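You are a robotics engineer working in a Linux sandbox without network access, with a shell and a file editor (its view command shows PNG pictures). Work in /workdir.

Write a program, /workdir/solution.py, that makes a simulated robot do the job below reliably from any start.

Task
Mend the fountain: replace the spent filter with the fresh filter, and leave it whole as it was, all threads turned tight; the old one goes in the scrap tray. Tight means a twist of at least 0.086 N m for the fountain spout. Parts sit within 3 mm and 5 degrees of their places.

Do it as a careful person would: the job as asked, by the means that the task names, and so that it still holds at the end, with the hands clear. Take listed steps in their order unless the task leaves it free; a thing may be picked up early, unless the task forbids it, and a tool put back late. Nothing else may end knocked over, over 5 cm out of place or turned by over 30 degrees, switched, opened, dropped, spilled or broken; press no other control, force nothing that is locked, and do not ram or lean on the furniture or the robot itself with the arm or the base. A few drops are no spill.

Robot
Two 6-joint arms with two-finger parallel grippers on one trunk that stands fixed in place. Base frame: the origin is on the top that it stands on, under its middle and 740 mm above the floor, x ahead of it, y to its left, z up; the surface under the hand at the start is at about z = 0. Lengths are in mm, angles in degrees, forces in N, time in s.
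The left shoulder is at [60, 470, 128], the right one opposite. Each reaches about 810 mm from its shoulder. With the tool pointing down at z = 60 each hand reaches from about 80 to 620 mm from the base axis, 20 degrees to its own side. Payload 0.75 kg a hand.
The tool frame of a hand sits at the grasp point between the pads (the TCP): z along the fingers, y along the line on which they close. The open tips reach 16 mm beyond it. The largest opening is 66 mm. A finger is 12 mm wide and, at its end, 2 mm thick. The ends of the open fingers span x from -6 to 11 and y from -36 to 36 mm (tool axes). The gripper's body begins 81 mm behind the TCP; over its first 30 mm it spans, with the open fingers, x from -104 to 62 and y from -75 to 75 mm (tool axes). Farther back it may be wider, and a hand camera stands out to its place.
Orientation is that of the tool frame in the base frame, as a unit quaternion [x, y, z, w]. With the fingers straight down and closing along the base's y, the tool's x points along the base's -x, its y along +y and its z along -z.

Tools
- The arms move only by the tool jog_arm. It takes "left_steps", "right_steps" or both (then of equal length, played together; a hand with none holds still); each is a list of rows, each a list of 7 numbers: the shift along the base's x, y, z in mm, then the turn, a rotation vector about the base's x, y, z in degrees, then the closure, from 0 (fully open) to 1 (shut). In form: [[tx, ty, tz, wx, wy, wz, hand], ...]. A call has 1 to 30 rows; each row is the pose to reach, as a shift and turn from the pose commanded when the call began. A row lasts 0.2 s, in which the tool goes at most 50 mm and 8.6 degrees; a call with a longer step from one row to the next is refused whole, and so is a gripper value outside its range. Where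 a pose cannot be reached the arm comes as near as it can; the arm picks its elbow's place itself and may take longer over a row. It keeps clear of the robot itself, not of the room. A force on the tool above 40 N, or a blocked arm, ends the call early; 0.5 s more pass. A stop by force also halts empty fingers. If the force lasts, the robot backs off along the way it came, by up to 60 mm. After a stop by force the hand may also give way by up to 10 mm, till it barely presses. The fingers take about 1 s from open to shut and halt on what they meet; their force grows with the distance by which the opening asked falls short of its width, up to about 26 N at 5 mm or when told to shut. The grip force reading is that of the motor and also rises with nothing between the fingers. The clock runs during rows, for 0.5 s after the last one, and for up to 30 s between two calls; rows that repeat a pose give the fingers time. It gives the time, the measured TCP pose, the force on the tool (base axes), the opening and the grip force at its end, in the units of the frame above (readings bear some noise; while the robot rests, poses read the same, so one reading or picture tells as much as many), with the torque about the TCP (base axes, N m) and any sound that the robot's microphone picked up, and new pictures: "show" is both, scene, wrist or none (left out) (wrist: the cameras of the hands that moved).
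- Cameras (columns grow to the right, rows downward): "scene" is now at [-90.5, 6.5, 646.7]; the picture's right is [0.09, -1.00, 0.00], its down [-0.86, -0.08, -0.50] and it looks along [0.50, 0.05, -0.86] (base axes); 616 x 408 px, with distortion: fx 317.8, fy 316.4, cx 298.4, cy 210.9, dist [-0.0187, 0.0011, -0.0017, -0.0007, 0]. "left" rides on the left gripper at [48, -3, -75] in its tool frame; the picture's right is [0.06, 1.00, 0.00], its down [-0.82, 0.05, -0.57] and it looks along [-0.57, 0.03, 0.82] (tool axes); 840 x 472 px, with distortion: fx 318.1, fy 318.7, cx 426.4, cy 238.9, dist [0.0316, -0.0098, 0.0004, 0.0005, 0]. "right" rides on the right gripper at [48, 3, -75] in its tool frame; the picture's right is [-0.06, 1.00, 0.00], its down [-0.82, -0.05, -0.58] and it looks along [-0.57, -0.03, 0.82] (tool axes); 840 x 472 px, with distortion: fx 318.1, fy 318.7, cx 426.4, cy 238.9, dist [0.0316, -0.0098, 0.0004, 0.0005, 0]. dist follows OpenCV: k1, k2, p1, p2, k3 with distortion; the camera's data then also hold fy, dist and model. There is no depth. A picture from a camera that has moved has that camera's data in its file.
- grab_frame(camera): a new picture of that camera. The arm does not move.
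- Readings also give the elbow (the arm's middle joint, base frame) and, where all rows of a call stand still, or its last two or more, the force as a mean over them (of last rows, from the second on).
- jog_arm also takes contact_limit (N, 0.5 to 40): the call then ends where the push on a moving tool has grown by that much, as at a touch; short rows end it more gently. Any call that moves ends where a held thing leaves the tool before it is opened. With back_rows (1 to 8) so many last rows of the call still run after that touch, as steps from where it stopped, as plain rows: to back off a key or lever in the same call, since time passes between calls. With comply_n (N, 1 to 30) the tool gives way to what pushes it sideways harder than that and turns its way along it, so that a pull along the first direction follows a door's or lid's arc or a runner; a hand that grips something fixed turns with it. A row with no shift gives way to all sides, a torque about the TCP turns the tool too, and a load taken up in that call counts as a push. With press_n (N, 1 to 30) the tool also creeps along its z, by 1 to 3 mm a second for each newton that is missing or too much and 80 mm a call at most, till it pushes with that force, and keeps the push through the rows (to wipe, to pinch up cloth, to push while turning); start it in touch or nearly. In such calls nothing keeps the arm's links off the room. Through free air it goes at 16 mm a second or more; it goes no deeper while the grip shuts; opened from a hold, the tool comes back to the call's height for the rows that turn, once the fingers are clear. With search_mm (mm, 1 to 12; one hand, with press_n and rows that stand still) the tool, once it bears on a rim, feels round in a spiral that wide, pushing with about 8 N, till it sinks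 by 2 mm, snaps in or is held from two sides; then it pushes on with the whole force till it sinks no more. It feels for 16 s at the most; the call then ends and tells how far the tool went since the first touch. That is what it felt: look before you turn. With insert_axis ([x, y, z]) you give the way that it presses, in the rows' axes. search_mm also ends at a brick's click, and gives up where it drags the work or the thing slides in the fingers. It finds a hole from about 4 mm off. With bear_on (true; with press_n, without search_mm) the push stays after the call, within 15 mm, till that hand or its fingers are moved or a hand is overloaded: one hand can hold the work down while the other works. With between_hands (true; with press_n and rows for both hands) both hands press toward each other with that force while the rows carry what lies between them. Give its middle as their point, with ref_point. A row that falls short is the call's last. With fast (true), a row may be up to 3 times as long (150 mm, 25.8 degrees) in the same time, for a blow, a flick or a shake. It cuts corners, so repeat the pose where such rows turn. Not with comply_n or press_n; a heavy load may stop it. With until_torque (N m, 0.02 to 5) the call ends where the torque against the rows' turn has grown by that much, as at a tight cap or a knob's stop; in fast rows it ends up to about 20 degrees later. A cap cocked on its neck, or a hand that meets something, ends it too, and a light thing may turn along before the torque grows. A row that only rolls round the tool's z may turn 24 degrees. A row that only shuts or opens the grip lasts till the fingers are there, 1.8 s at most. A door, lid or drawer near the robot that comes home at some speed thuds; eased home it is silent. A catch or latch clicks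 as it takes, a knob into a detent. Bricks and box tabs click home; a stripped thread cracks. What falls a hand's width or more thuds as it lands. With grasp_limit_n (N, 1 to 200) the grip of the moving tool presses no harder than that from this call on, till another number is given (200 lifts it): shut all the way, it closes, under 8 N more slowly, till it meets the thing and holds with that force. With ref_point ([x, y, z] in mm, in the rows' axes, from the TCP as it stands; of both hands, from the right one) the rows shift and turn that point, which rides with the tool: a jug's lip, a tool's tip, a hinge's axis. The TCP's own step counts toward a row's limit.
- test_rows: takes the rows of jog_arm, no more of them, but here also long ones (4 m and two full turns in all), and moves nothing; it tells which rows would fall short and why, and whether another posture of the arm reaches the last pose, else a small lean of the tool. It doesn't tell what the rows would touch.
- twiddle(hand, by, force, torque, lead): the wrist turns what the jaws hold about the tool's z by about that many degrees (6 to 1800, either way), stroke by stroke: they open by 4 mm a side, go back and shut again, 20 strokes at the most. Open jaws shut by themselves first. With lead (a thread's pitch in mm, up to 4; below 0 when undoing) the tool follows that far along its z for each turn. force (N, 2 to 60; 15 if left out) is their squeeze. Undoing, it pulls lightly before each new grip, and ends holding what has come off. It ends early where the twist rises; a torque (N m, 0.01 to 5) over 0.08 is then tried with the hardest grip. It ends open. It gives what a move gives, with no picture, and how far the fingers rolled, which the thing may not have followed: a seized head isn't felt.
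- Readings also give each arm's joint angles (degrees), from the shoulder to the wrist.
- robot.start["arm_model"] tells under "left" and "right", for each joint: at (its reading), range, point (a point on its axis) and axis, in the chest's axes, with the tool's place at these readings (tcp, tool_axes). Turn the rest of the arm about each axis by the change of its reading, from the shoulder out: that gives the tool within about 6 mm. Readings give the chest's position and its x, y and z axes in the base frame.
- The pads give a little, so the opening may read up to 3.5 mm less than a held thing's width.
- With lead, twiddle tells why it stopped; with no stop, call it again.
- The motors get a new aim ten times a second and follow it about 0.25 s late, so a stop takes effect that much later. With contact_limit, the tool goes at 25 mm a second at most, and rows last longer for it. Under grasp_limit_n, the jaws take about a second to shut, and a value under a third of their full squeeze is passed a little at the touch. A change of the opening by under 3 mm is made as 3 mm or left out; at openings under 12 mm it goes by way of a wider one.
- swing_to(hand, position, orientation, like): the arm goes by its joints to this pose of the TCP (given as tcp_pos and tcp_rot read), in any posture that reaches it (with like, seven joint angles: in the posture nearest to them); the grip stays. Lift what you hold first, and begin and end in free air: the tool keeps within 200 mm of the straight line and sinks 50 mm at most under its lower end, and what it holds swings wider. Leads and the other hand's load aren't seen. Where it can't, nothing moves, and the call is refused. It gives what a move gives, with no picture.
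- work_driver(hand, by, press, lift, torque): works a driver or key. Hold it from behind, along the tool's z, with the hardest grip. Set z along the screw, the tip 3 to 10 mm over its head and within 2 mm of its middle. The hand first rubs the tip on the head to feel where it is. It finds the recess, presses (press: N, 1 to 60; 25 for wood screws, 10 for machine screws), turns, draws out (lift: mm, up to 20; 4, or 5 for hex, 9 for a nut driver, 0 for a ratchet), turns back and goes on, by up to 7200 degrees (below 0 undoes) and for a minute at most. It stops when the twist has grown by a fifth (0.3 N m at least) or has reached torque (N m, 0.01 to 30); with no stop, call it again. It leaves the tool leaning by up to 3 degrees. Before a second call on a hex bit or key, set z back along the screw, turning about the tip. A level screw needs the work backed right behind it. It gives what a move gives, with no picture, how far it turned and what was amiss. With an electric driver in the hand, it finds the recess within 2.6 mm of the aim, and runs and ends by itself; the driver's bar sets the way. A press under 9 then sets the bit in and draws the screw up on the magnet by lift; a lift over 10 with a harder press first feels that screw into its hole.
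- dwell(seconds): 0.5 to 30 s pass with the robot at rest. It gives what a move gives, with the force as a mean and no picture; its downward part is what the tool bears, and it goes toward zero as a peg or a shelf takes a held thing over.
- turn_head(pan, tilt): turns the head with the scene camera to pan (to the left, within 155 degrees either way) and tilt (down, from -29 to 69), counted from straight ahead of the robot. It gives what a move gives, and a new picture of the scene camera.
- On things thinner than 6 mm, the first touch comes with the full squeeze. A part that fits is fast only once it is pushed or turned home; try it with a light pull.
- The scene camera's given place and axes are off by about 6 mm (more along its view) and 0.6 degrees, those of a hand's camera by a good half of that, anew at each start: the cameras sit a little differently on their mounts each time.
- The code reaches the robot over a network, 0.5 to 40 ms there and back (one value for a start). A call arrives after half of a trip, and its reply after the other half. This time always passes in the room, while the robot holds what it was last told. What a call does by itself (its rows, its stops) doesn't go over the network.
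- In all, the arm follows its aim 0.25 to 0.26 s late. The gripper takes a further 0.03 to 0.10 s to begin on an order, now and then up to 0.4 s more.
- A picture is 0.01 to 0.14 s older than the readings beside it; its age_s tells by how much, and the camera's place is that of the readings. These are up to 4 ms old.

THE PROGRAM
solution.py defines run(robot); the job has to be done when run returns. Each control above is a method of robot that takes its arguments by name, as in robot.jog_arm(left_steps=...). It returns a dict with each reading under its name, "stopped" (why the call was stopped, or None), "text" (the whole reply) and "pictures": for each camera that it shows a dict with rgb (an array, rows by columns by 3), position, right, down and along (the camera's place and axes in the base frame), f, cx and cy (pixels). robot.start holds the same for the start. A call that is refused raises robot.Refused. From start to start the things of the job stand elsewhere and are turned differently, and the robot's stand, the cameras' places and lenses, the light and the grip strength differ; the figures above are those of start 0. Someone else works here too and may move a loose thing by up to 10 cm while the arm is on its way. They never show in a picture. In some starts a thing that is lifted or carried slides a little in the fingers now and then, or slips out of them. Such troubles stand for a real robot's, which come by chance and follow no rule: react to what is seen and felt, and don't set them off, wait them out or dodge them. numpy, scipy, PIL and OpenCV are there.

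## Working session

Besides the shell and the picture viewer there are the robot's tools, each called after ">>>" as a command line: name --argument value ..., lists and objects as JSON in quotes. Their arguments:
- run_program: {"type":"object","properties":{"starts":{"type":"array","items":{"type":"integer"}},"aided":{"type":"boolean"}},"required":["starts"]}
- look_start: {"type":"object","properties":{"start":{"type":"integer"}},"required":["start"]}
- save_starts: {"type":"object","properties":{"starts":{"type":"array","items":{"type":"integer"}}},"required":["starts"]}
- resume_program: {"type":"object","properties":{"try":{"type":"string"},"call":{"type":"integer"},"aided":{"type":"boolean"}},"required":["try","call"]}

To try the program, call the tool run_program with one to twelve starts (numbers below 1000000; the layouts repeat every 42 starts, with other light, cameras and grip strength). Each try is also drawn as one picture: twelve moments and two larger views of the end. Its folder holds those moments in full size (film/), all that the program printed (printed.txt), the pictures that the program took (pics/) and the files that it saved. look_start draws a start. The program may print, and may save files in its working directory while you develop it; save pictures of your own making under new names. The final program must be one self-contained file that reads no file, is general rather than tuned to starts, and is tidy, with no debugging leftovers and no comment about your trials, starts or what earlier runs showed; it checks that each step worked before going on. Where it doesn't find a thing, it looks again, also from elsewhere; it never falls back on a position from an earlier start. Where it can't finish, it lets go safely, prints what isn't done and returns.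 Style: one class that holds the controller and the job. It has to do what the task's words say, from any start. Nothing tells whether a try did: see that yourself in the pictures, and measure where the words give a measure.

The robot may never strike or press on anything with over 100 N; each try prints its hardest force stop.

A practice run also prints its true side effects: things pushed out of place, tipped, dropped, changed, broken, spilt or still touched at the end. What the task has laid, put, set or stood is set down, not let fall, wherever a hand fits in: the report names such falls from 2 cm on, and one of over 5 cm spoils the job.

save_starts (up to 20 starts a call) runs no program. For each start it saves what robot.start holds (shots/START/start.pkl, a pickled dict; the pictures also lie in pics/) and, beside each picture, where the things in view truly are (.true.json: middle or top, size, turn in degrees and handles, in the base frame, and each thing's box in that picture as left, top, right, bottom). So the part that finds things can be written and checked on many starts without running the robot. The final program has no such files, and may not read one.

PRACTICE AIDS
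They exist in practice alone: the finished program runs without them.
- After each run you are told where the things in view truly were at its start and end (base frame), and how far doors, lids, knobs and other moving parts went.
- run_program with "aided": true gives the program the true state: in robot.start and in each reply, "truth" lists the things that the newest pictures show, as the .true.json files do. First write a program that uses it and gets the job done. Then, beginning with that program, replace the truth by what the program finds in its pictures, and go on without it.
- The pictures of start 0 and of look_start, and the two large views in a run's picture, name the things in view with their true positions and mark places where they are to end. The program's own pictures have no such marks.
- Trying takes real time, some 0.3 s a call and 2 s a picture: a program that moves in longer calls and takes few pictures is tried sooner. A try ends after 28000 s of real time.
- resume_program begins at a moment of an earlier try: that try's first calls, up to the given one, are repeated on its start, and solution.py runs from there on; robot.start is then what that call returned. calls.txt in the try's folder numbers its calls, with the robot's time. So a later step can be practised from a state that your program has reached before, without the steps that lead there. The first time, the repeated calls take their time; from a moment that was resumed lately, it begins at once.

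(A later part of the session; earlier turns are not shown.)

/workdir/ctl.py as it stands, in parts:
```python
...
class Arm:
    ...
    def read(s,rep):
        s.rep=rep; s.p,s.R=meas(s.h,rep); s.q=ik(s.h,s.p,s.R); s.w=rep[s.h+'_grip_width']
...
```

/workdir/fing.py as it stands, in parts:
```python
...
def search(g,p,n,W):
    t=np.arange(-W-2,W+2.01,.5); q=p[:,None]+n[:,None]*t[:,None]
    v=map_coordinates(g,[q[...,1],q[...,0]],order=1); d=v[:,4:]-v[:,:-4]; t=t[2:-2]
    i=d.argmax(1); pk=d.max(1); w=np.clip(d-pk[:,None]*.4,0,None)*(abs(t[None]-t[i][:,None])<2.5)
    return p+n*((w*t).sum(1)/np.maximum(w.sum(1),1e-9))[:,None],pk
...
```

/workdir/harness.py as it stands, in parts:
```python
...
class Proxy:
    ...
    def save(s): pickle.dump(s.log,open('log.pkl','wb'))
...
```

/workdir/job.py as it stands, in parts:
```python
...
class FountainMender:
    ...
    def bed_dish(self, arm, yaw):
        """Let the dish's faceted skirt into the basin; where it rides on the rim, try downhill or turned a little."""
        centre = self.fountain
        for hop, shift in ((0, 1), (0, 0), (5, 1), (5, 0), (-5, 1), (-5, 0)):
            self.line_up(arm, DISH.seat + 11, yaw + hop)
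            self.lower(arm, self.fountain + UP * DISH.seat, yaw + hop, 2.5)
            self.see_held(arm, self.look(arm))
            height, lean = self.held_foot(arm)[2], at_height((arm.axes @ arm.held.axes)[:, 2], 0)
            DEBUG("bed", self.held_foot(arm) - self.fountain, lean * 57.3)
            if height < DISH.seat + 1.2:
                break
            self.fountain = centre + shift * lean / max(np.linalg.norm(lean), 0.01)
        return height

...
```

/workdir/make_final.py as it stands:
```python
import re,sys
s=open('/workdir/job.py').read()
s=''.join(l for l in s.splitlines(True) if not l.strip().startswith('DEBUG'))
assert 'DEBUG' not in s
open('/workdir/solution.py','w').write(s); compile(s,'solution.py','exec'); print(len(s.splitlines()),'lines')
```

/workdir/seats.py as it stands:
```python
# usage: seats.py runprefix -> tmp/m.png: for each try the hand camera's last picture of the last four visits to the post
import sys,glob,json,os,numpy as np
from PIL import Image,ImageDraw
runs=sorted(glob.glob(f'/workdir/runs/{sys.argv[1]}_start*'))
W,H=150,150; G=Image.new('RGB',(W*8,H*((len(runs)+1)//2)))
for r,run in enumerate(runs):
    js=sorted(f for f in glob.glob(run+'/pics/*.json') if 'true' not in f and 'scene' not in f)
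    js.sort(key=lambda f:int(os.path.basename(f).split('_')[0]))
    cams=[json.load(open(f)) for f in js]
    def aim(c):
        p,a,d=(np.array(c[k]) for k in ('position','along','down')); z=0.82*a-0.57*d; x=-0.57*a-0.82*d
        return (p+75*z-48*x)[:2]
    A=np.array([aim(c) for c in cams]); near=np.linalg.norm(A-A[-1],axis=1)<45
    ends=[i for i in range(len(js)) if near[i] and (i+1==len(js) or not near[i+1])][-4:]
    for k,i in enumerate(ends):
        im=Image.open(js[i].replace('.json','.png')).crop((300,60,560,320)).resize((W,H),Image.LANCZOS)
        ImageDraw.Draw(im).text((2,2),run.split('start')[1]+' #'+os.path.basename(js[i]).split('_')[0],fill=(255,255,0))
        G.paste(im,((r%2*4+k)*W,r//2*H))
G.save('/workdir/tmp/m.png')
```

```bash
cd /workdir; python - <<'E'
import glob,re,numpy as np
np.set_printoptions(precision=1,suppress=True,linewidth=200)
for f in sorted(glob.glob('runs/037*/debug.txt')+glob.glob('runs/048*/debug.txt')):
    t=open(f).read()
    B=[[float(x) for x in m] for m in re.findall(r'T fountain basin \[(\S+), (\S+), \S+\] yaw (\S+)',t)]
    s=re.search(r'fountain basin middle \[(\S+), (\S+), \S+\], turned (\S+)',open(f.replace('debug','printed')).read())
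    if len(B)==8:
        B=np.array(B); d=np.diff(B,axis=0)
        print(f[5:17],'moves after step 2..8:',np.hypot(d[:,0],d[:,1]),'beds',len(re.findall(r' bed ',t)))
E
python - <<'E'
import glob,re
for f in sorted(glob.glob('/workdir/runs/0[34]*/debug.txt')):
    L=[l for l in open(f) if ' bed ' in l]
    if len(L)>2: print(f[14:27],[re.findall(r'-?\d+\.\d*',l)[2] for l in L])
E
python seats.py 050
```

```text
037_start43/ moves after step 2..8: [0. 0. 0. 0. 0. 0. 0.] beds 6
037_start49/ moves after step 2..8: [0.  0.  0.  0.  0.  2.2 2. ] beds 1
037_start50/ moves after step 2..8: [0. 0. 0. 0. 0. 0. 2.] beds 1
037_start51/ moves after step 2..8: [0. 0. 0. 0. 0. 0. 5.] beds 1
037_start52/ moves after step 2..8: [0.  0.  0.  0.  0.  0.  5.1] beds 1
037_start53/ moves after step 2..8: [0.  0.  0.  0.  0.  0.  3.2] beds 1
037_start54/ moves after step 2..8: [0.  0.  0.  0.  1.4 0.  1.4] beds 1
037_start55/ moves after step 2..8: [0.  0.  0.  0.  0.  0.  2.2] beds 1
037_start56/ moves after step 2..8: [0.  0.  0.  0.  0.  0.  6.7] beds 2
037_start57/ moves after step 2..8: [0.  0.  0.  0.  0.  0.  3.2] beds 1
037_start58/ moves after step 2..8: [0. 0. 0. 0. 0. 0. 0.] beds 1
037_start59/ moves after step 2..8: [0.  0.  0.  0.  0.  0.  2.2] beds 1
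048_start135 moves after step 2..8: [0.  0.  0.  0.  0.  0.  2.2] beds 1
048_start137 moves after step 2..8: [0.  0.  0.  0.  0.  6.1 4.1] beds 1
037_start43/d ['83.66', '83.39', '84.18', '84.24', '84.47', '83.78']
043_start115/ ['83.31', '83.42', '83.86', '84.13', '84.51', '84.6', '83.76', '80.88']
```

View /workdir/tmp/m.png

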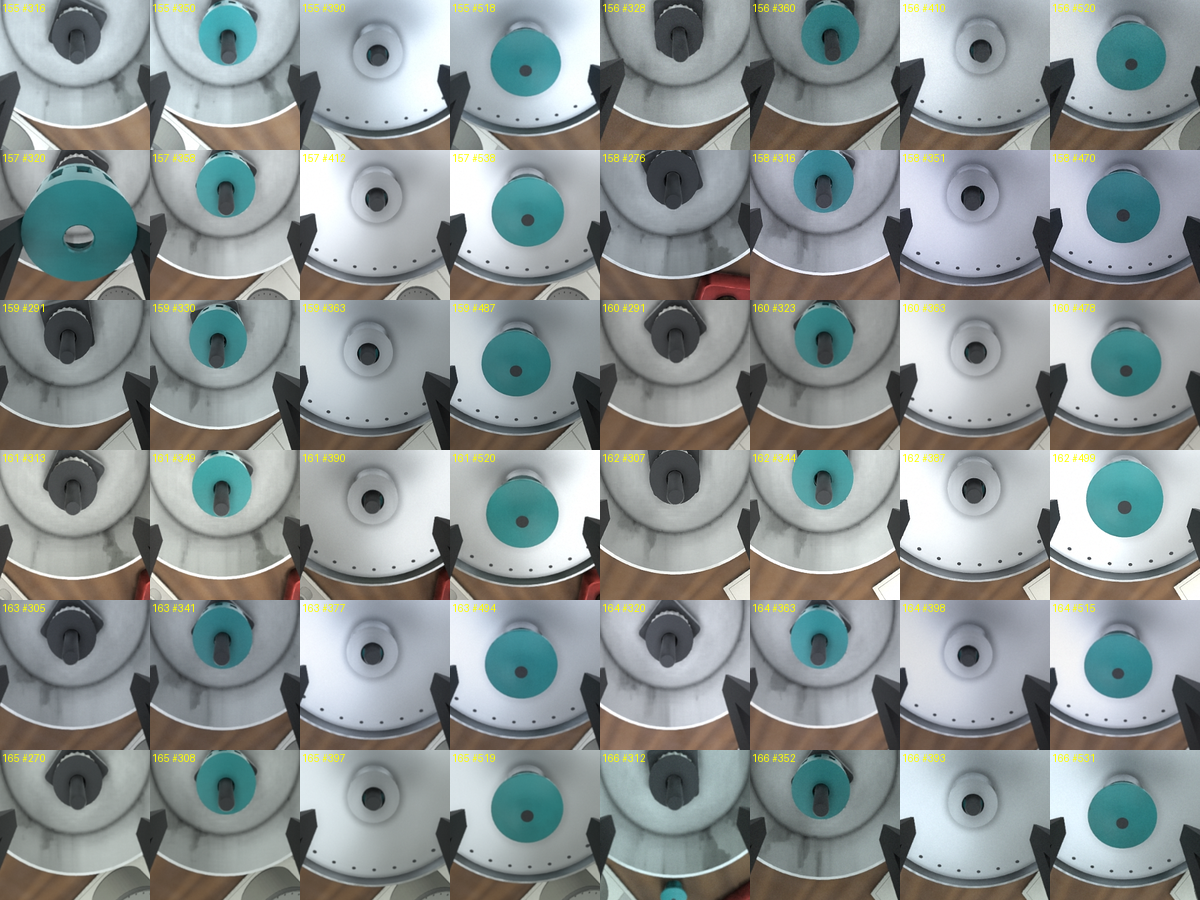

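```bash
cd /workdir && sed -i 's/for hop, shift in ((0, 1), (0, 0), (5, 1), (5, 0), (-5, 1), (-5, 0)):/for hop, shift in ((0, 1), (0, 0), (3, 1), (3, 0), (-3, 1), (-3, 0)):/' job.py && python make_final.py && python -c "import solution" && diff tmp/solution_050.py solution.py; cp job.py tmp/job_051.py; cp solution.py tmp/solution_051.py
```

```text
1384 lines
1202c1202
<         for hop, shift in ((0, 1), (0, 0), (5, 1), (5, 0), (-5, 1), (-5, 0)):
---
>         for hop, shift in ((0, 1), (0, 0), (3, 1), (3, 0), (-3, 1), (-3, 0)):
```

>>> run_program --starts '[167,168,169,170,171,172,173,174,175,176,177,178]'

```text
start 167: the program ran to its end; ended at 679 s after 465 calls; force stops 0; side effects: none; picture: runs/051_start167/film.png
truly, at the start (base frame, mm): fountain basin middle [193.0, -68.0, 61.0], turned -71.0 degrees; fresh filter middle [304.0, -286.0, 15.0], turned 132.0 degrees; drinking dish middle [193.0, -68.0, 97.0], turned -71.0 degrees; fountain spout middle [193.0, -68.0, 128.0], turned -71.0 degrees; scrap top [141.0, 283.0, 4.0], turned -73.0 degrees; leaflet middle [527.0, -112.0, 133.0], turned -89.0 degrees; scrap tray middle [141.0, 283.0, 18.0], turned -73.0 degrees
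truly, at the end (base frame, mm): fountain basin middle [193.0, -68.0, 61.0], turned -71.0 degrees; fresh filter middle [193.0, -68.0, 55.0], turned 167.0 degrees; filter cage middle [193.0, -68.0, 58.0], turned -75.0 degrees; drinking dish middle [193.0, -68.0, 97.0], turned -71.0 degrees; fountain spout middle [193.0, -68.0, 128.0], turned 41.0 degrees; spent filter middle [139.0, 281.0, 19.0], turned -98.0 degrees; scrap top [141.0, 283.0, 4.0], turned -73.0 degrees; scrap tray middle [141.0, 283.0, 18.0], turned -73.0 degrees; leaflet middle [527.0, -112.0, 133.0], turned -89.0 degrees
The spout is tightened with 0.19 N m.
The fountain is whole again with the fresh filter; the spent one is in the tray.

start 168: the program ran to its end; ended at 608 s after 427 calls; force stops 0; side effects: none; picture: runs/051_start168/film.png
truly, at the start (base frame, mm): fountain basin middle [253.0, 26.0, 61.0], turned -81.0 degrees; fresh filter middle [285.0, -296.0, 15.0], turned -64.0 degrees; drinking dish middle [253.0, 26.0, 97.0], turned -81.0 degrees; fountain spout middle [253.0, 26.0, 128.0], turned -81.0 degrees; scrap top [271.0, 380.0, 4.0], turned -100.0 degrees; leaflet middle [527.0, -119.0, 133.0], turned -90.0 degrees; scrap tray middle [271.0, 380.0, 18.0], turned -100.0 degrees
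truly, at the end (base frame, mm): fountain basin middle [254.0, 29.0, 61.0], turned -80.0 degrees; drinking dish middle [254.0, 29.0, 97.0], turned -81.0 degrees; fountain spout middle [254.0, 29.0, 128.0], turned 17.0 degrees; spent filter middle [272.0, 377.0, 19.0], turned -25.0 degrees; scrap top [272.0, 380.0, 4.0], turned -100.0 degrees; scrap tray middle [272.0, 380.0, 18.0], turned -100.0 degrees
The spout is tightened with 0.19 N m.
The fountain is whole again with the fresh filter; the spent one is in the tray.

start 169: the program ran to its end; ended at 618 s after 424 calls; force stops 0; side effects: none; picture: runs/051_start169/film.png
truly, at the start (base frame, mm): fountain basin middle [167.0, -4.0, 61.0], turned -86.0 degrees; fresh filter middle [300.0, -168.0, 15.0], turned -25.0 degrees; drinking dish middle [167.0, -4.0, 97.0], turned -86.0 degrees; fountain spout middle [167.0, -4.0, 128.0], turned -86.0 degrees; scrap top [160.0, 259.0, 4.0], turned -123.0 degrees; leaflet middle [489.0, -140.0, 133.0], turned -90.0 degrees; scrap tray middle [160.0, 259.0, 18.0], turned -123.0 degrees
truly, at the end (base frame, mm): fountain basin middle [167.0, -4.0, 61.0], turned -87.0 degrees; fresh filter middle [167.0, -4.0, 55.0], turned 0.0 degrees; filter cage middle [167.0, -4.0, 58.0], turned -89.0 degrees; drinking dish middle [167.0, -4.0, 97.0], turned -86.0 degrees; fountain spout middle [167.0, -4.0, 128.0], turned 22.0 degrees; spent filter middle [162.0, 256.0, 19.0], turned -45.0 degrees; scrap top [160.0, 259.0, 4.0], turned -123.0 degrees; scrap tray middle [160.0, 259.0, 18.0], turned -123.0 degrees; leaflet middle [489.0, -140.0, 133.0], turned -90.0 degrees
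The spout is tightened with 0.24 N m.
The fountain is whole again with the fresh filter; the spent one is in the tray.

start 170: the program ran to its end; ended at 650 s after 452 calls; force stops 0; side effects: none; picture: runs/051_start170/film.png
truly, at the start (base frame, mm): fountain basin middle [228.0, 40.0, 61.0], turned -142.0 degrees; fresh filter middle [211.0, -144.0, 15.0], turned 12.0 degrees; drinking dish middle [228.0, 40.0, 97.0], turned -142.0 degrees; fountain spout middle [228.0, 40.0, 128.0], turned -142.0 degrees; scrap top [269.0, 324.0, 4.0], turned -122.0 degrees; leaflet middle [502.0, 119.0, 133.0], turned -94.0 degrees; scrap tray middle [269.0, 324.0, 18.0], turned -122.0 degrees
truly, at the end (base frame, mm): fountain basin middle [228.0, 41.0, 61.0], turned -142.0 degrees; drinking dish middle [228.0, 41.0, 97.0], turned -143.0 degrees; fountain spout middle [228.0, 41.0, 128.0], turned -30.0 degrees; spent filter middle [269.0, 323.0, 19.0], turned -104.0 degrees; scrap top [269.0, 324.0, 4.0], turned -122.0 degrees; scrap tray middle [269.0, 324.0, 18.0], turned -122.0 degrees; leaflet middle [502.0, 119.0, 133.0], turned -94.0 degrees
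Starting again with the dish: it is no longer where it was.
The spout is tightened with 0.26 N m.
The fountain is whole again with the fresh filter; the spent one is in the tray.

start 171: the program ran to its end; ended at 590 s after 415 calls; force stops 0; side effects: none; picture: runs/051_start171/film.png
truly, at the start (base frame, mm): fountain basin middle [210.0, 17.0, 61.0], turned -66.0 degrees; fresh filter middle [289.0, -239.0, 15.0], turned 126.0 degrees; drinking dish middle [210.0, 17.0, 97.0], turned -66.0 degrees; fountain spout middle [210.0, 17.0, 128.0], turned -66.0 degrees; scrap top [259.0, 269.0, 4.0], turned -121.0 degrees; leaflet middle [509.0, -171.0, 133.0], turned -98.0 degrees; scrap tray middle [259.0, 269.0, 18.0], turned -121.0 degrees
truly, at the end (base frame, mm): fountain basin middle [209.0, 17.0, 61.0], turned -66.0 degrees; drinking dish middle [210.0, 18.0, 97.0], turned -66.0 degrees; fountain spout middle [209.0, 17.0, 128.0], turned 45.0 degrees; spent filter middle [260.0, 268.0, 19.0], turned -23.0 degrees; scrap top [259.0, 269.0, 4.0], turned -121.0 degrees; scrap tray middle [259.0, 269.0, 18.0], turned -121.0 degrees; leaflet middle [509.0, -171.0, 133.0], turned -98.0 degrees
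The spout is tightened with 0.24 N m.
The fountain is whole again with the fresh filter; the spent one is in the tray.

start 172: the program ran to its end; ended at 616 s after 428 calls; force stops 0; side effects: none; picture: runs/051_start172/film.png
truly, at the start (base frame, mm): fountain basin middle [226.0, 42.0, 61.0], turned -79.0 degrees; fresh filter middle [341.0, -174.0, 15.0], turned 174.0 degrees; drinking dish middle [226.0, 42.0, 97.0], turned -79.0 degrees; fountain spout middle [226.0, 42.0, 128.0], turned -79.0 degrees; scrap top [257.0, 280.0, 4.0], turned -80.0 degrees; leaflet middle [510.0, -123.0, 133.0], turned -84.0 degrees; scrap tray middle [257.0, 280.0, 18.0], turned -80.0 degrees
truly, at the end (base frame, mm): fountain basin middle [224.0, 44.0, 61.0], turned -81.0 degrees; drinking dish middle [224.0, 43.0, 97.0], turned -82.0 degrees; fountain spout middle [224.0, 44.0, 128.0], turned 32.0 degrees; spent filter middle [259.0, 278.0, 19.0], turned -4.0 degrees; scrap top [257.0, 280.0, 4.0], turned -80.0 degrees; scrap tray middle [257.0, 280.0, 18.0], turned -80.0 degrees; leaflet middle [510.0, -123.0, 133.0], turned -84.0 degrees
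The spout is tightened with 0.24 N m.
The fountain is whole again with the fresh filter; the spent one is in the tray.

start 173: the program ran to its end; ended at 657 s after 462 calls; force stops 0; side effects: none; picture: runs/051_start173/film.png
truly, at the start (base frame, mm): fountain basin middle [307.0, -57.0, 61.0], turned -87.0 degrees; fresh filter middle [341.0, -234.0, 15.0], turned 82.0 degrees; drinking dish middle [307.0, -57.0, 97.0], turned -87.0 degrees; fountain spout middle [307.0, -57.0, 128.0], turned -87.0 degrees; scrap top [288.0, 412.0, 4.0], turned -55.0 degrees; leaflet middle [580.0, 152.0, 133.0], turned -84.0 degrees; scrap tray middle [288.0, 412.0, 18.0], turned -55.0 degrees
truly, at the end (base frame, mm): fountain basin middle [306.0, -58.0, 61.0], turned -87.0 degrees; drinking dish middle [307.0, -58.0, 97.0], turned -87.0 degrees; fountain spout middle [306.0, -58.0, 128.0], turned 23.0 degrees; spent filter middle [289.0, 411.0, 19.0], turned -21.0 degrees; scrap top [288.0, 412.0, 4.0], turned -55.0 degrees; scrap tray middle [288.0, 412.0, 18.0], turned -55.0 degrees; leaflet middle [580.0, 152.0, 133.0], turned -84.0 degrees
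The spout is tightened with 0.24 N m.
The fountain is whole again with the fresh filter; the spent one is in the tray.

start 174: the program ran to its end; ended at 651 s after 460 calls; force stops 0; side effects: none; picture: runs/051_start174/film.png
truly, at the start (base frame, mm): fountain basin middle [257.0, 3.0, 61.0], turned -35.0 degrees; fresh filter middle [349.0, -249.0, 15.0], turned 150.0 degrees; drinking dish middle [257.0, 3.0, 97.0], turned -35.0 degrees; fountain spout middle [257.0, 3.0, 128.0], turned -35.0 degrees; scrap top [333.0, 262.0, 4.0], turned -128.0 degrees; scrap tray middle [333.0, 262.0, 18.0], turned -128.0 degrees; leaflet middle [559.0, -75.0, 133.0], turned -88.0 degrees
truly, at the end (base frame, mm): fountain basin middle [257.0, 3.0, 61.0], turned -35.0 degrees; drinking dish middle [257.0, 2.0, 97.0], turned -35.0 degrees; fountain spout middle [257.0, 3.0, 128.0], turned 74.0 degrees; spent filter middle [334.0, 261.0, 19.0], turned -8.0 degrees; scrap top [333.0, 262.0, 4.0], turned -128.0 degrees; scrap tray middle [333.0, 262.0, 18.0], turned -128.0 degrees
The spout is tightened with 0.21 N m.
The fountain is whole again with the fresh filter; the spent one is in the tray.

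start 175: the program ran to its end; ended at 604 s after 416 calls; force stops 0; side effects: none; picture: runs/051_start175/film.png
truly, at the start (base frame, mm): fountain basin middle [209.0, -44.0, 61.0], turned -61.0 degrees; fresh filter middle [259.0, -228.0, 15.0], turned -52.0 degrees; drinking dish middle [209.0, -44.0, 97.0], turned -61.0 degrees; fountain spout middle [209.0, -44.0, 128.0], turned -61.0 degrees; scrap top [249.0, 292.0, 4.0], turned -82.0 degrees; leaflet middle [508.0, -52.0, 133.0], turned -95.0 degrees; scrap tray middle [249.0, 292.0, 18.0], turned -82.0 degrees
truly, at the end (base frame, mm): fountain basin middle [206.0, -45.0, 61.0], turned -61.0 degrees; drinking dish middle [206.0, -46.0, 97.0], turned -61.0 degrees; fountain spout middle [206.0, -45.0, 128.0], turned 50.0 degrees; spent filter middle [250.0, 291.0, 19.0], turned 20.0 degrees; scrap top [249.0, 292.0, 4.0], turned -82.0 degrees; scrap tray middle [249.0, 292.0, 18.0], turned -82.0 degrees
The spout is tightened with 0.21 N m.
The fountain is whole again with the fresh filter; the spent one is in the tray.

start 176: the program ran to its end; ended at 661 s after 475 calls; force stops 0; side effects: none; picture: runs/051_start176/film.png
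truly, at the start (base frame, mm): fountain basin middle [218.0, -19.0, 61.0], turned -44.0 degrees; fresh filter middle [204.0, -282.0, 15.0], turned 168.0 degrees; drinking dish middle [218.0, -19.0, 97.0], turned -44.0 degrees; fountain spout middle [218.0, -19.0, 128.0], turned -44.0 degrees; scrap top [297.0, 250.0, 4.0], turned -61.0 degrees; scrap tray middle [297.0, 250.0, 18.0], turned -61.0 degrees; leaflet middle [520.0, -18.0, 133.0], turned -89.0 degrees
truly, at the end (base frame, mm): fountain basin middle [216.0, -19.0, 61.0], turned -43.0 degrees; fresh filter middle [216.0, -18.0, 55.0], turned -172.0 degrees; filter cage middle [216.0, -18.0, 58.0], turned -50.0 degrees; drinking dish middle [216.0, -18.0, 97.0], turned -42.0 degrees; fountain spout middle [216.0, -19.0, 128.0], turned 68.0 degrees; spent filter middle [294.0, 254.0, 19.0], turned 57.0 degrees; scrap top [297.0, 250.0, 4.0], turned -61.0 degrees; scrap tray middle [297.0, 250.0, 18.0], turned -61.0 degrees
The spout is tightened with 0.20 N m.
The fountain is whole again with the fresh filter; the spent one is in the tray.

start 177: the program ran to its end; ended at 630 s after 449 calls; force stops 0; side effects: none; picture: runs/051_start177/film.png
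truly, at the start (base frame, mm): fountain basin middle [265.0, 23.0, 61.0], turned -44.0 degrees; fresh filter middle [313.0, -262.0, 15.0], turned 160.0 degrees; drinking dish middle [265.0, 23.0, 97.0], turned -44.0 degrees; fountain spout middle [265.0, 23.0, 128.0], turned -44.0 degrees; scrap top [354.0, 273.0, 4.0], turned -110.0 degrees; leaflet middle [556.0, 6.0, 133.0], turned -89.0 degrees; scrap tray middle [354.0, 273.0, 18.0], turned -110.0 degrees
truly, at the end (base frame, mm): fountain basin middle [264.0, 23.0, 61.0], turned -44.0 degrees; drinking dish middle [264.0, 24.0, 97.0], turned -44.0 degrees; fountain spout middle [264.0, 23.0, 128.0], turned 69.0 degrees; spent filter middle [355.0, 275.0, 19.0], turned 1.0 degrees; scrap top [354.0, 273.0, 4.0], turned -110.0 degrees; scrap tray middle [354.0, 273.0, 18.0], turned -110.0 degrees
The spout is tightened with 0.20 N m.
The fountain is whole again with the fresh filter; the spent one is in the tray.

start 178: the program ran to its end; ended at 655 s after 448 calls; force stops 0; side effects: none; picture: runs/051_start178/film.png
truly, at the start (base frame, mm): fountain basin middle [301.0, 5.0, 61.0], turned -135.0 degrees; fresh filter middle [321.0, -225.0, 15.0], turned -123.0 degrees; drinking dish middle [301.0, 5.0, 97.0], turned -135.0 degrees; fountain spout middle [301.0, 5.0, 128.0], turned -135.0 degrees; scrap top [201.0, 269.0, 4.0], turned -101.0 degrees; scrap tray middle [201.0, 269.0, 18.0], turned -101.0 degrees; leaflet middle [594.0, 5.0, 133.0], turned -88.0 degrees
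truly, at the end (base frame, mm): fountain basin middle [300.0, 6.0, 61.0], turned -135.0 degrees; drinking dish middle [300.0, 6.0, 97.0], turned -136.0 degrees; fountain spout middle [300.0, 6.0, 128.0], turned -27.0 degrees; spent filter middle [202.0, 268.0, 19.0], turned -83.0 degrees; scrap top [201.0, 269.0, 4.0], turned -101.0 degrees; scrap tray middle [201.0, 269.0, 18.0], turned -101.0 degrees
The spout is tightened with 0.18 N m.
The fountain is whole again with the fresh filter; the spent one is in the tray.
```

```bash
cd /workdir && cmp solution.py tmp/solution_051.py && echo same && python seats.py 051; ls -la tmp/m.png; python -c "import ast;ast.parse(open('solution.py').read());print('ok')"; grep -n -i -E "open\(|pickle|truth|imwrite|\.save\(" solution.py | head
```

```text
same
-rw-r--r-- 1 agent agent 1629820 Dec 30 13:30 tmp/m.png
ok
```

View /workdir/tmp/m.png

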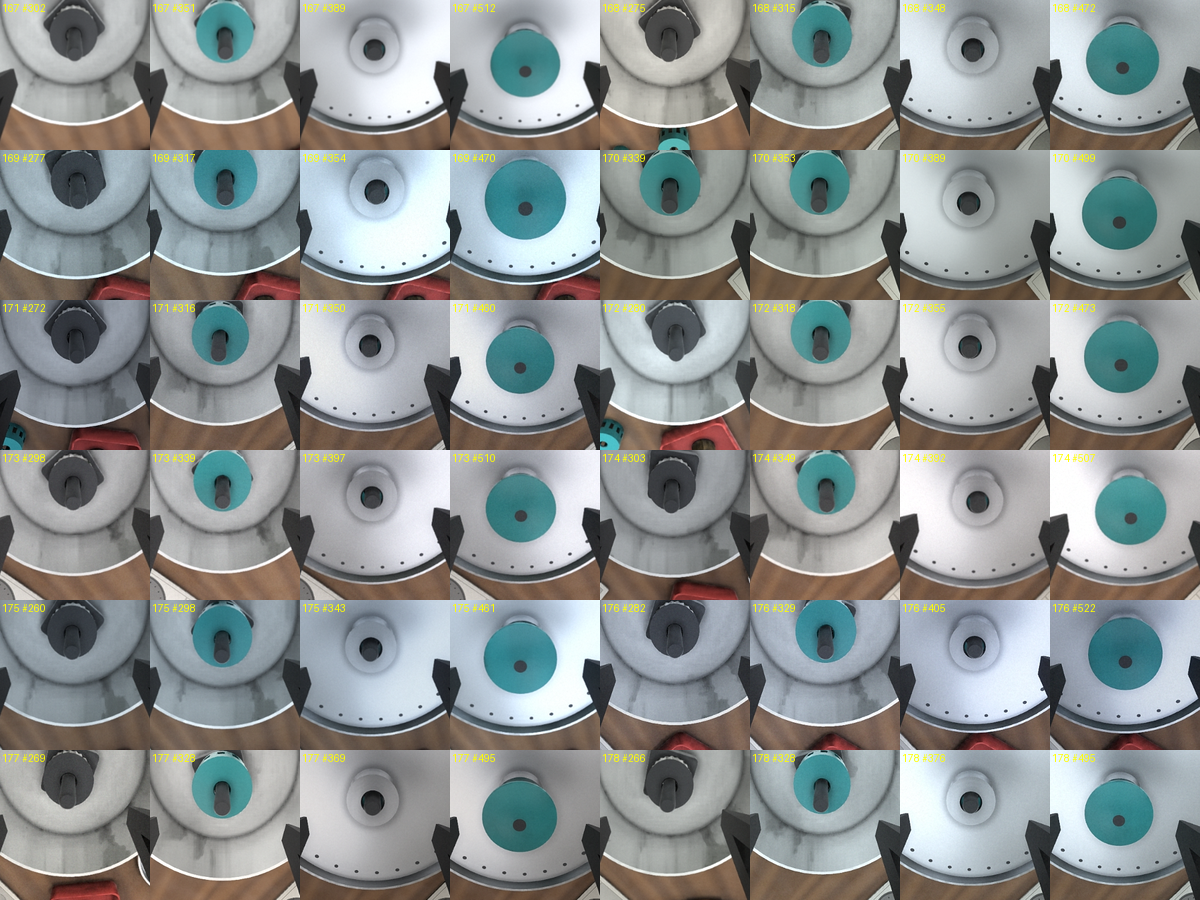

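```bash
cd /workdir && cat seats.py; ls -d */ | head -40; d=$(find . -type d -path "*051*" -name "*170*" | head -1); echo $d; cat $d/printed.txt | head -60
```

```text
# usage: seats.py runprefix -> tmp/m.png: for each try the hand camera's last picture of the last four visits to the post
import sys,glob,json,os,numpy as np
from PIL import Image,ImageDraw
runs=sorted(glob.glob(f'/workdir/runs/{sys.argv[1]}_start*'))
W,H=150,150; G=Image.new('RGB',(W*8,H*((len(runs)+1)//2)))
for r,run in enumerate(runs):
    js=sorted(f for f in glob.glob(run+'/pics/*.json') if 'true' not in f and 'scene' not in f)
    js.sort(key=lambda f:int(os.path.basename(f).split('_')[0]))
    cams=[json.load(open(f)) for f in js]
    def aim(c):
        p,a,d=(np.array(c[k]) for k in ('position','along','down')); z=0.82*a-0.57*d; x=-0.57*a-0.82*d
        return (p+75*z-48*x)[:2]
    A=np.array([aim(c) for c in cams]); near=np.linalg.norm(A-A[-1],axis=1)<45
    ends=[i for i in range(len(js)) if near[i] and (i+1==len(js) or not near[i+1])][-4:]
    for k,i in enumerate(ends):
        im=Image.open(js[i].replace('.json','.png')).crop((300,60,560,320)).resize((W,H),Image.LANCZOS)
        ImageDraw.Draw(im).text((2,2),run.split('start')[1]+' #'+os.path.basename(js[i]).split('_')[0],fill=(255,255,0))
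        G.paste(im,((r%2*4+k)*W,r//2*H))
G.save('/workdir/tmp/m.png')
__pycache__/
pics/
runs/
shots/
start0/
tmp/
./runs/051_start170
Starting again with the dish: it is no longer where it was.
The spout is tightened with 0.26 N m.
The fountain is whole again with the fresh filter; the spent one is in the tray.
```

```bash
cd /workdir && python - <<'E'
import glob,json,os,numpy as np
from PIL import Image,ImageDraw
run='runs/051_start170'
js=sorted((f for f in glob.glob(run+'/pics/*.json') if 'true' not in f and 'scene' not in f),key=lambda f:int(os.path.basename(f).split('_')[0]))
cams=[json.load(open(f)) for f in js]
def aim(c):
    p,a,d=(np.array(c[k]) for k in ('position','along','down')); z=0.82*a-0.57*d; x=-0.57*a-0.82*d
    return (p+75*z-48*x)[:2]
A=np.array([aim(c) for c in cams]); near=np.linalg.norm(A-A[-1],axis=1)<45
ends=[i for i in range(len(js)) if near[i] and (i+1==len(js) or not near[i+1])][-8:]
G=Image.new('RGB',(1200,600))
for k,i in enumerate(ends):
    im=Image.open(js[i].replace('.json','.png')).crop((280,20,580,320))
    ImageDraw.Draw(im).text((2,2),os.path.basename(js[i]),fill=(255,255,0))
    G.paste(im,(k%4*300,k//4*300))
G.save('tmp/m170.png')
E
```

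```text
(no output)
```

View /workdir/tmp/m170.png

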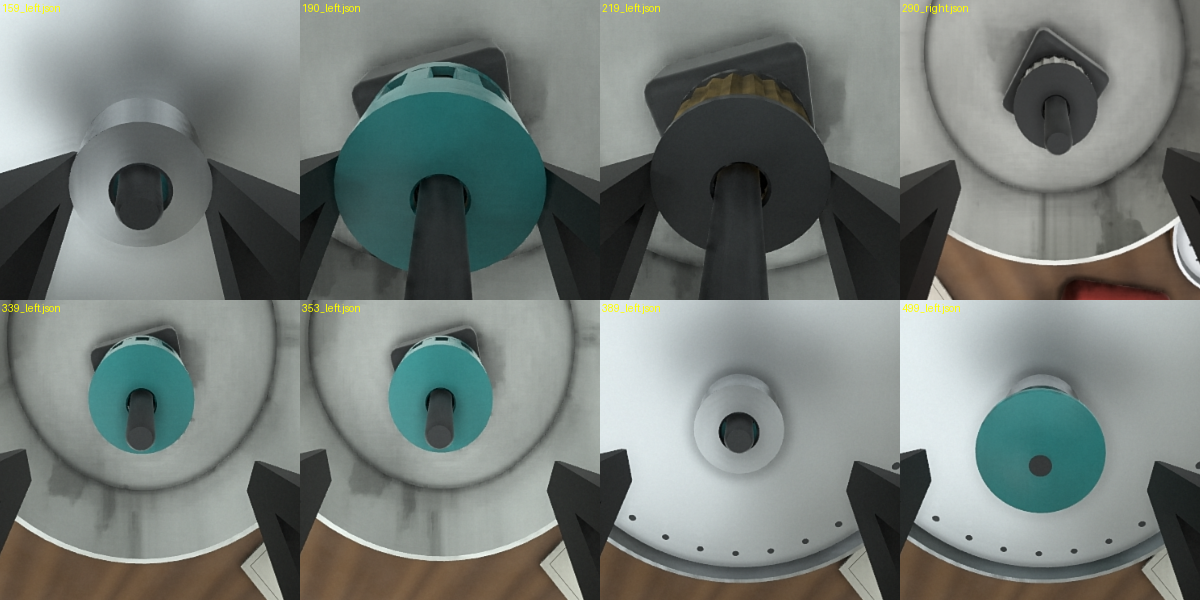

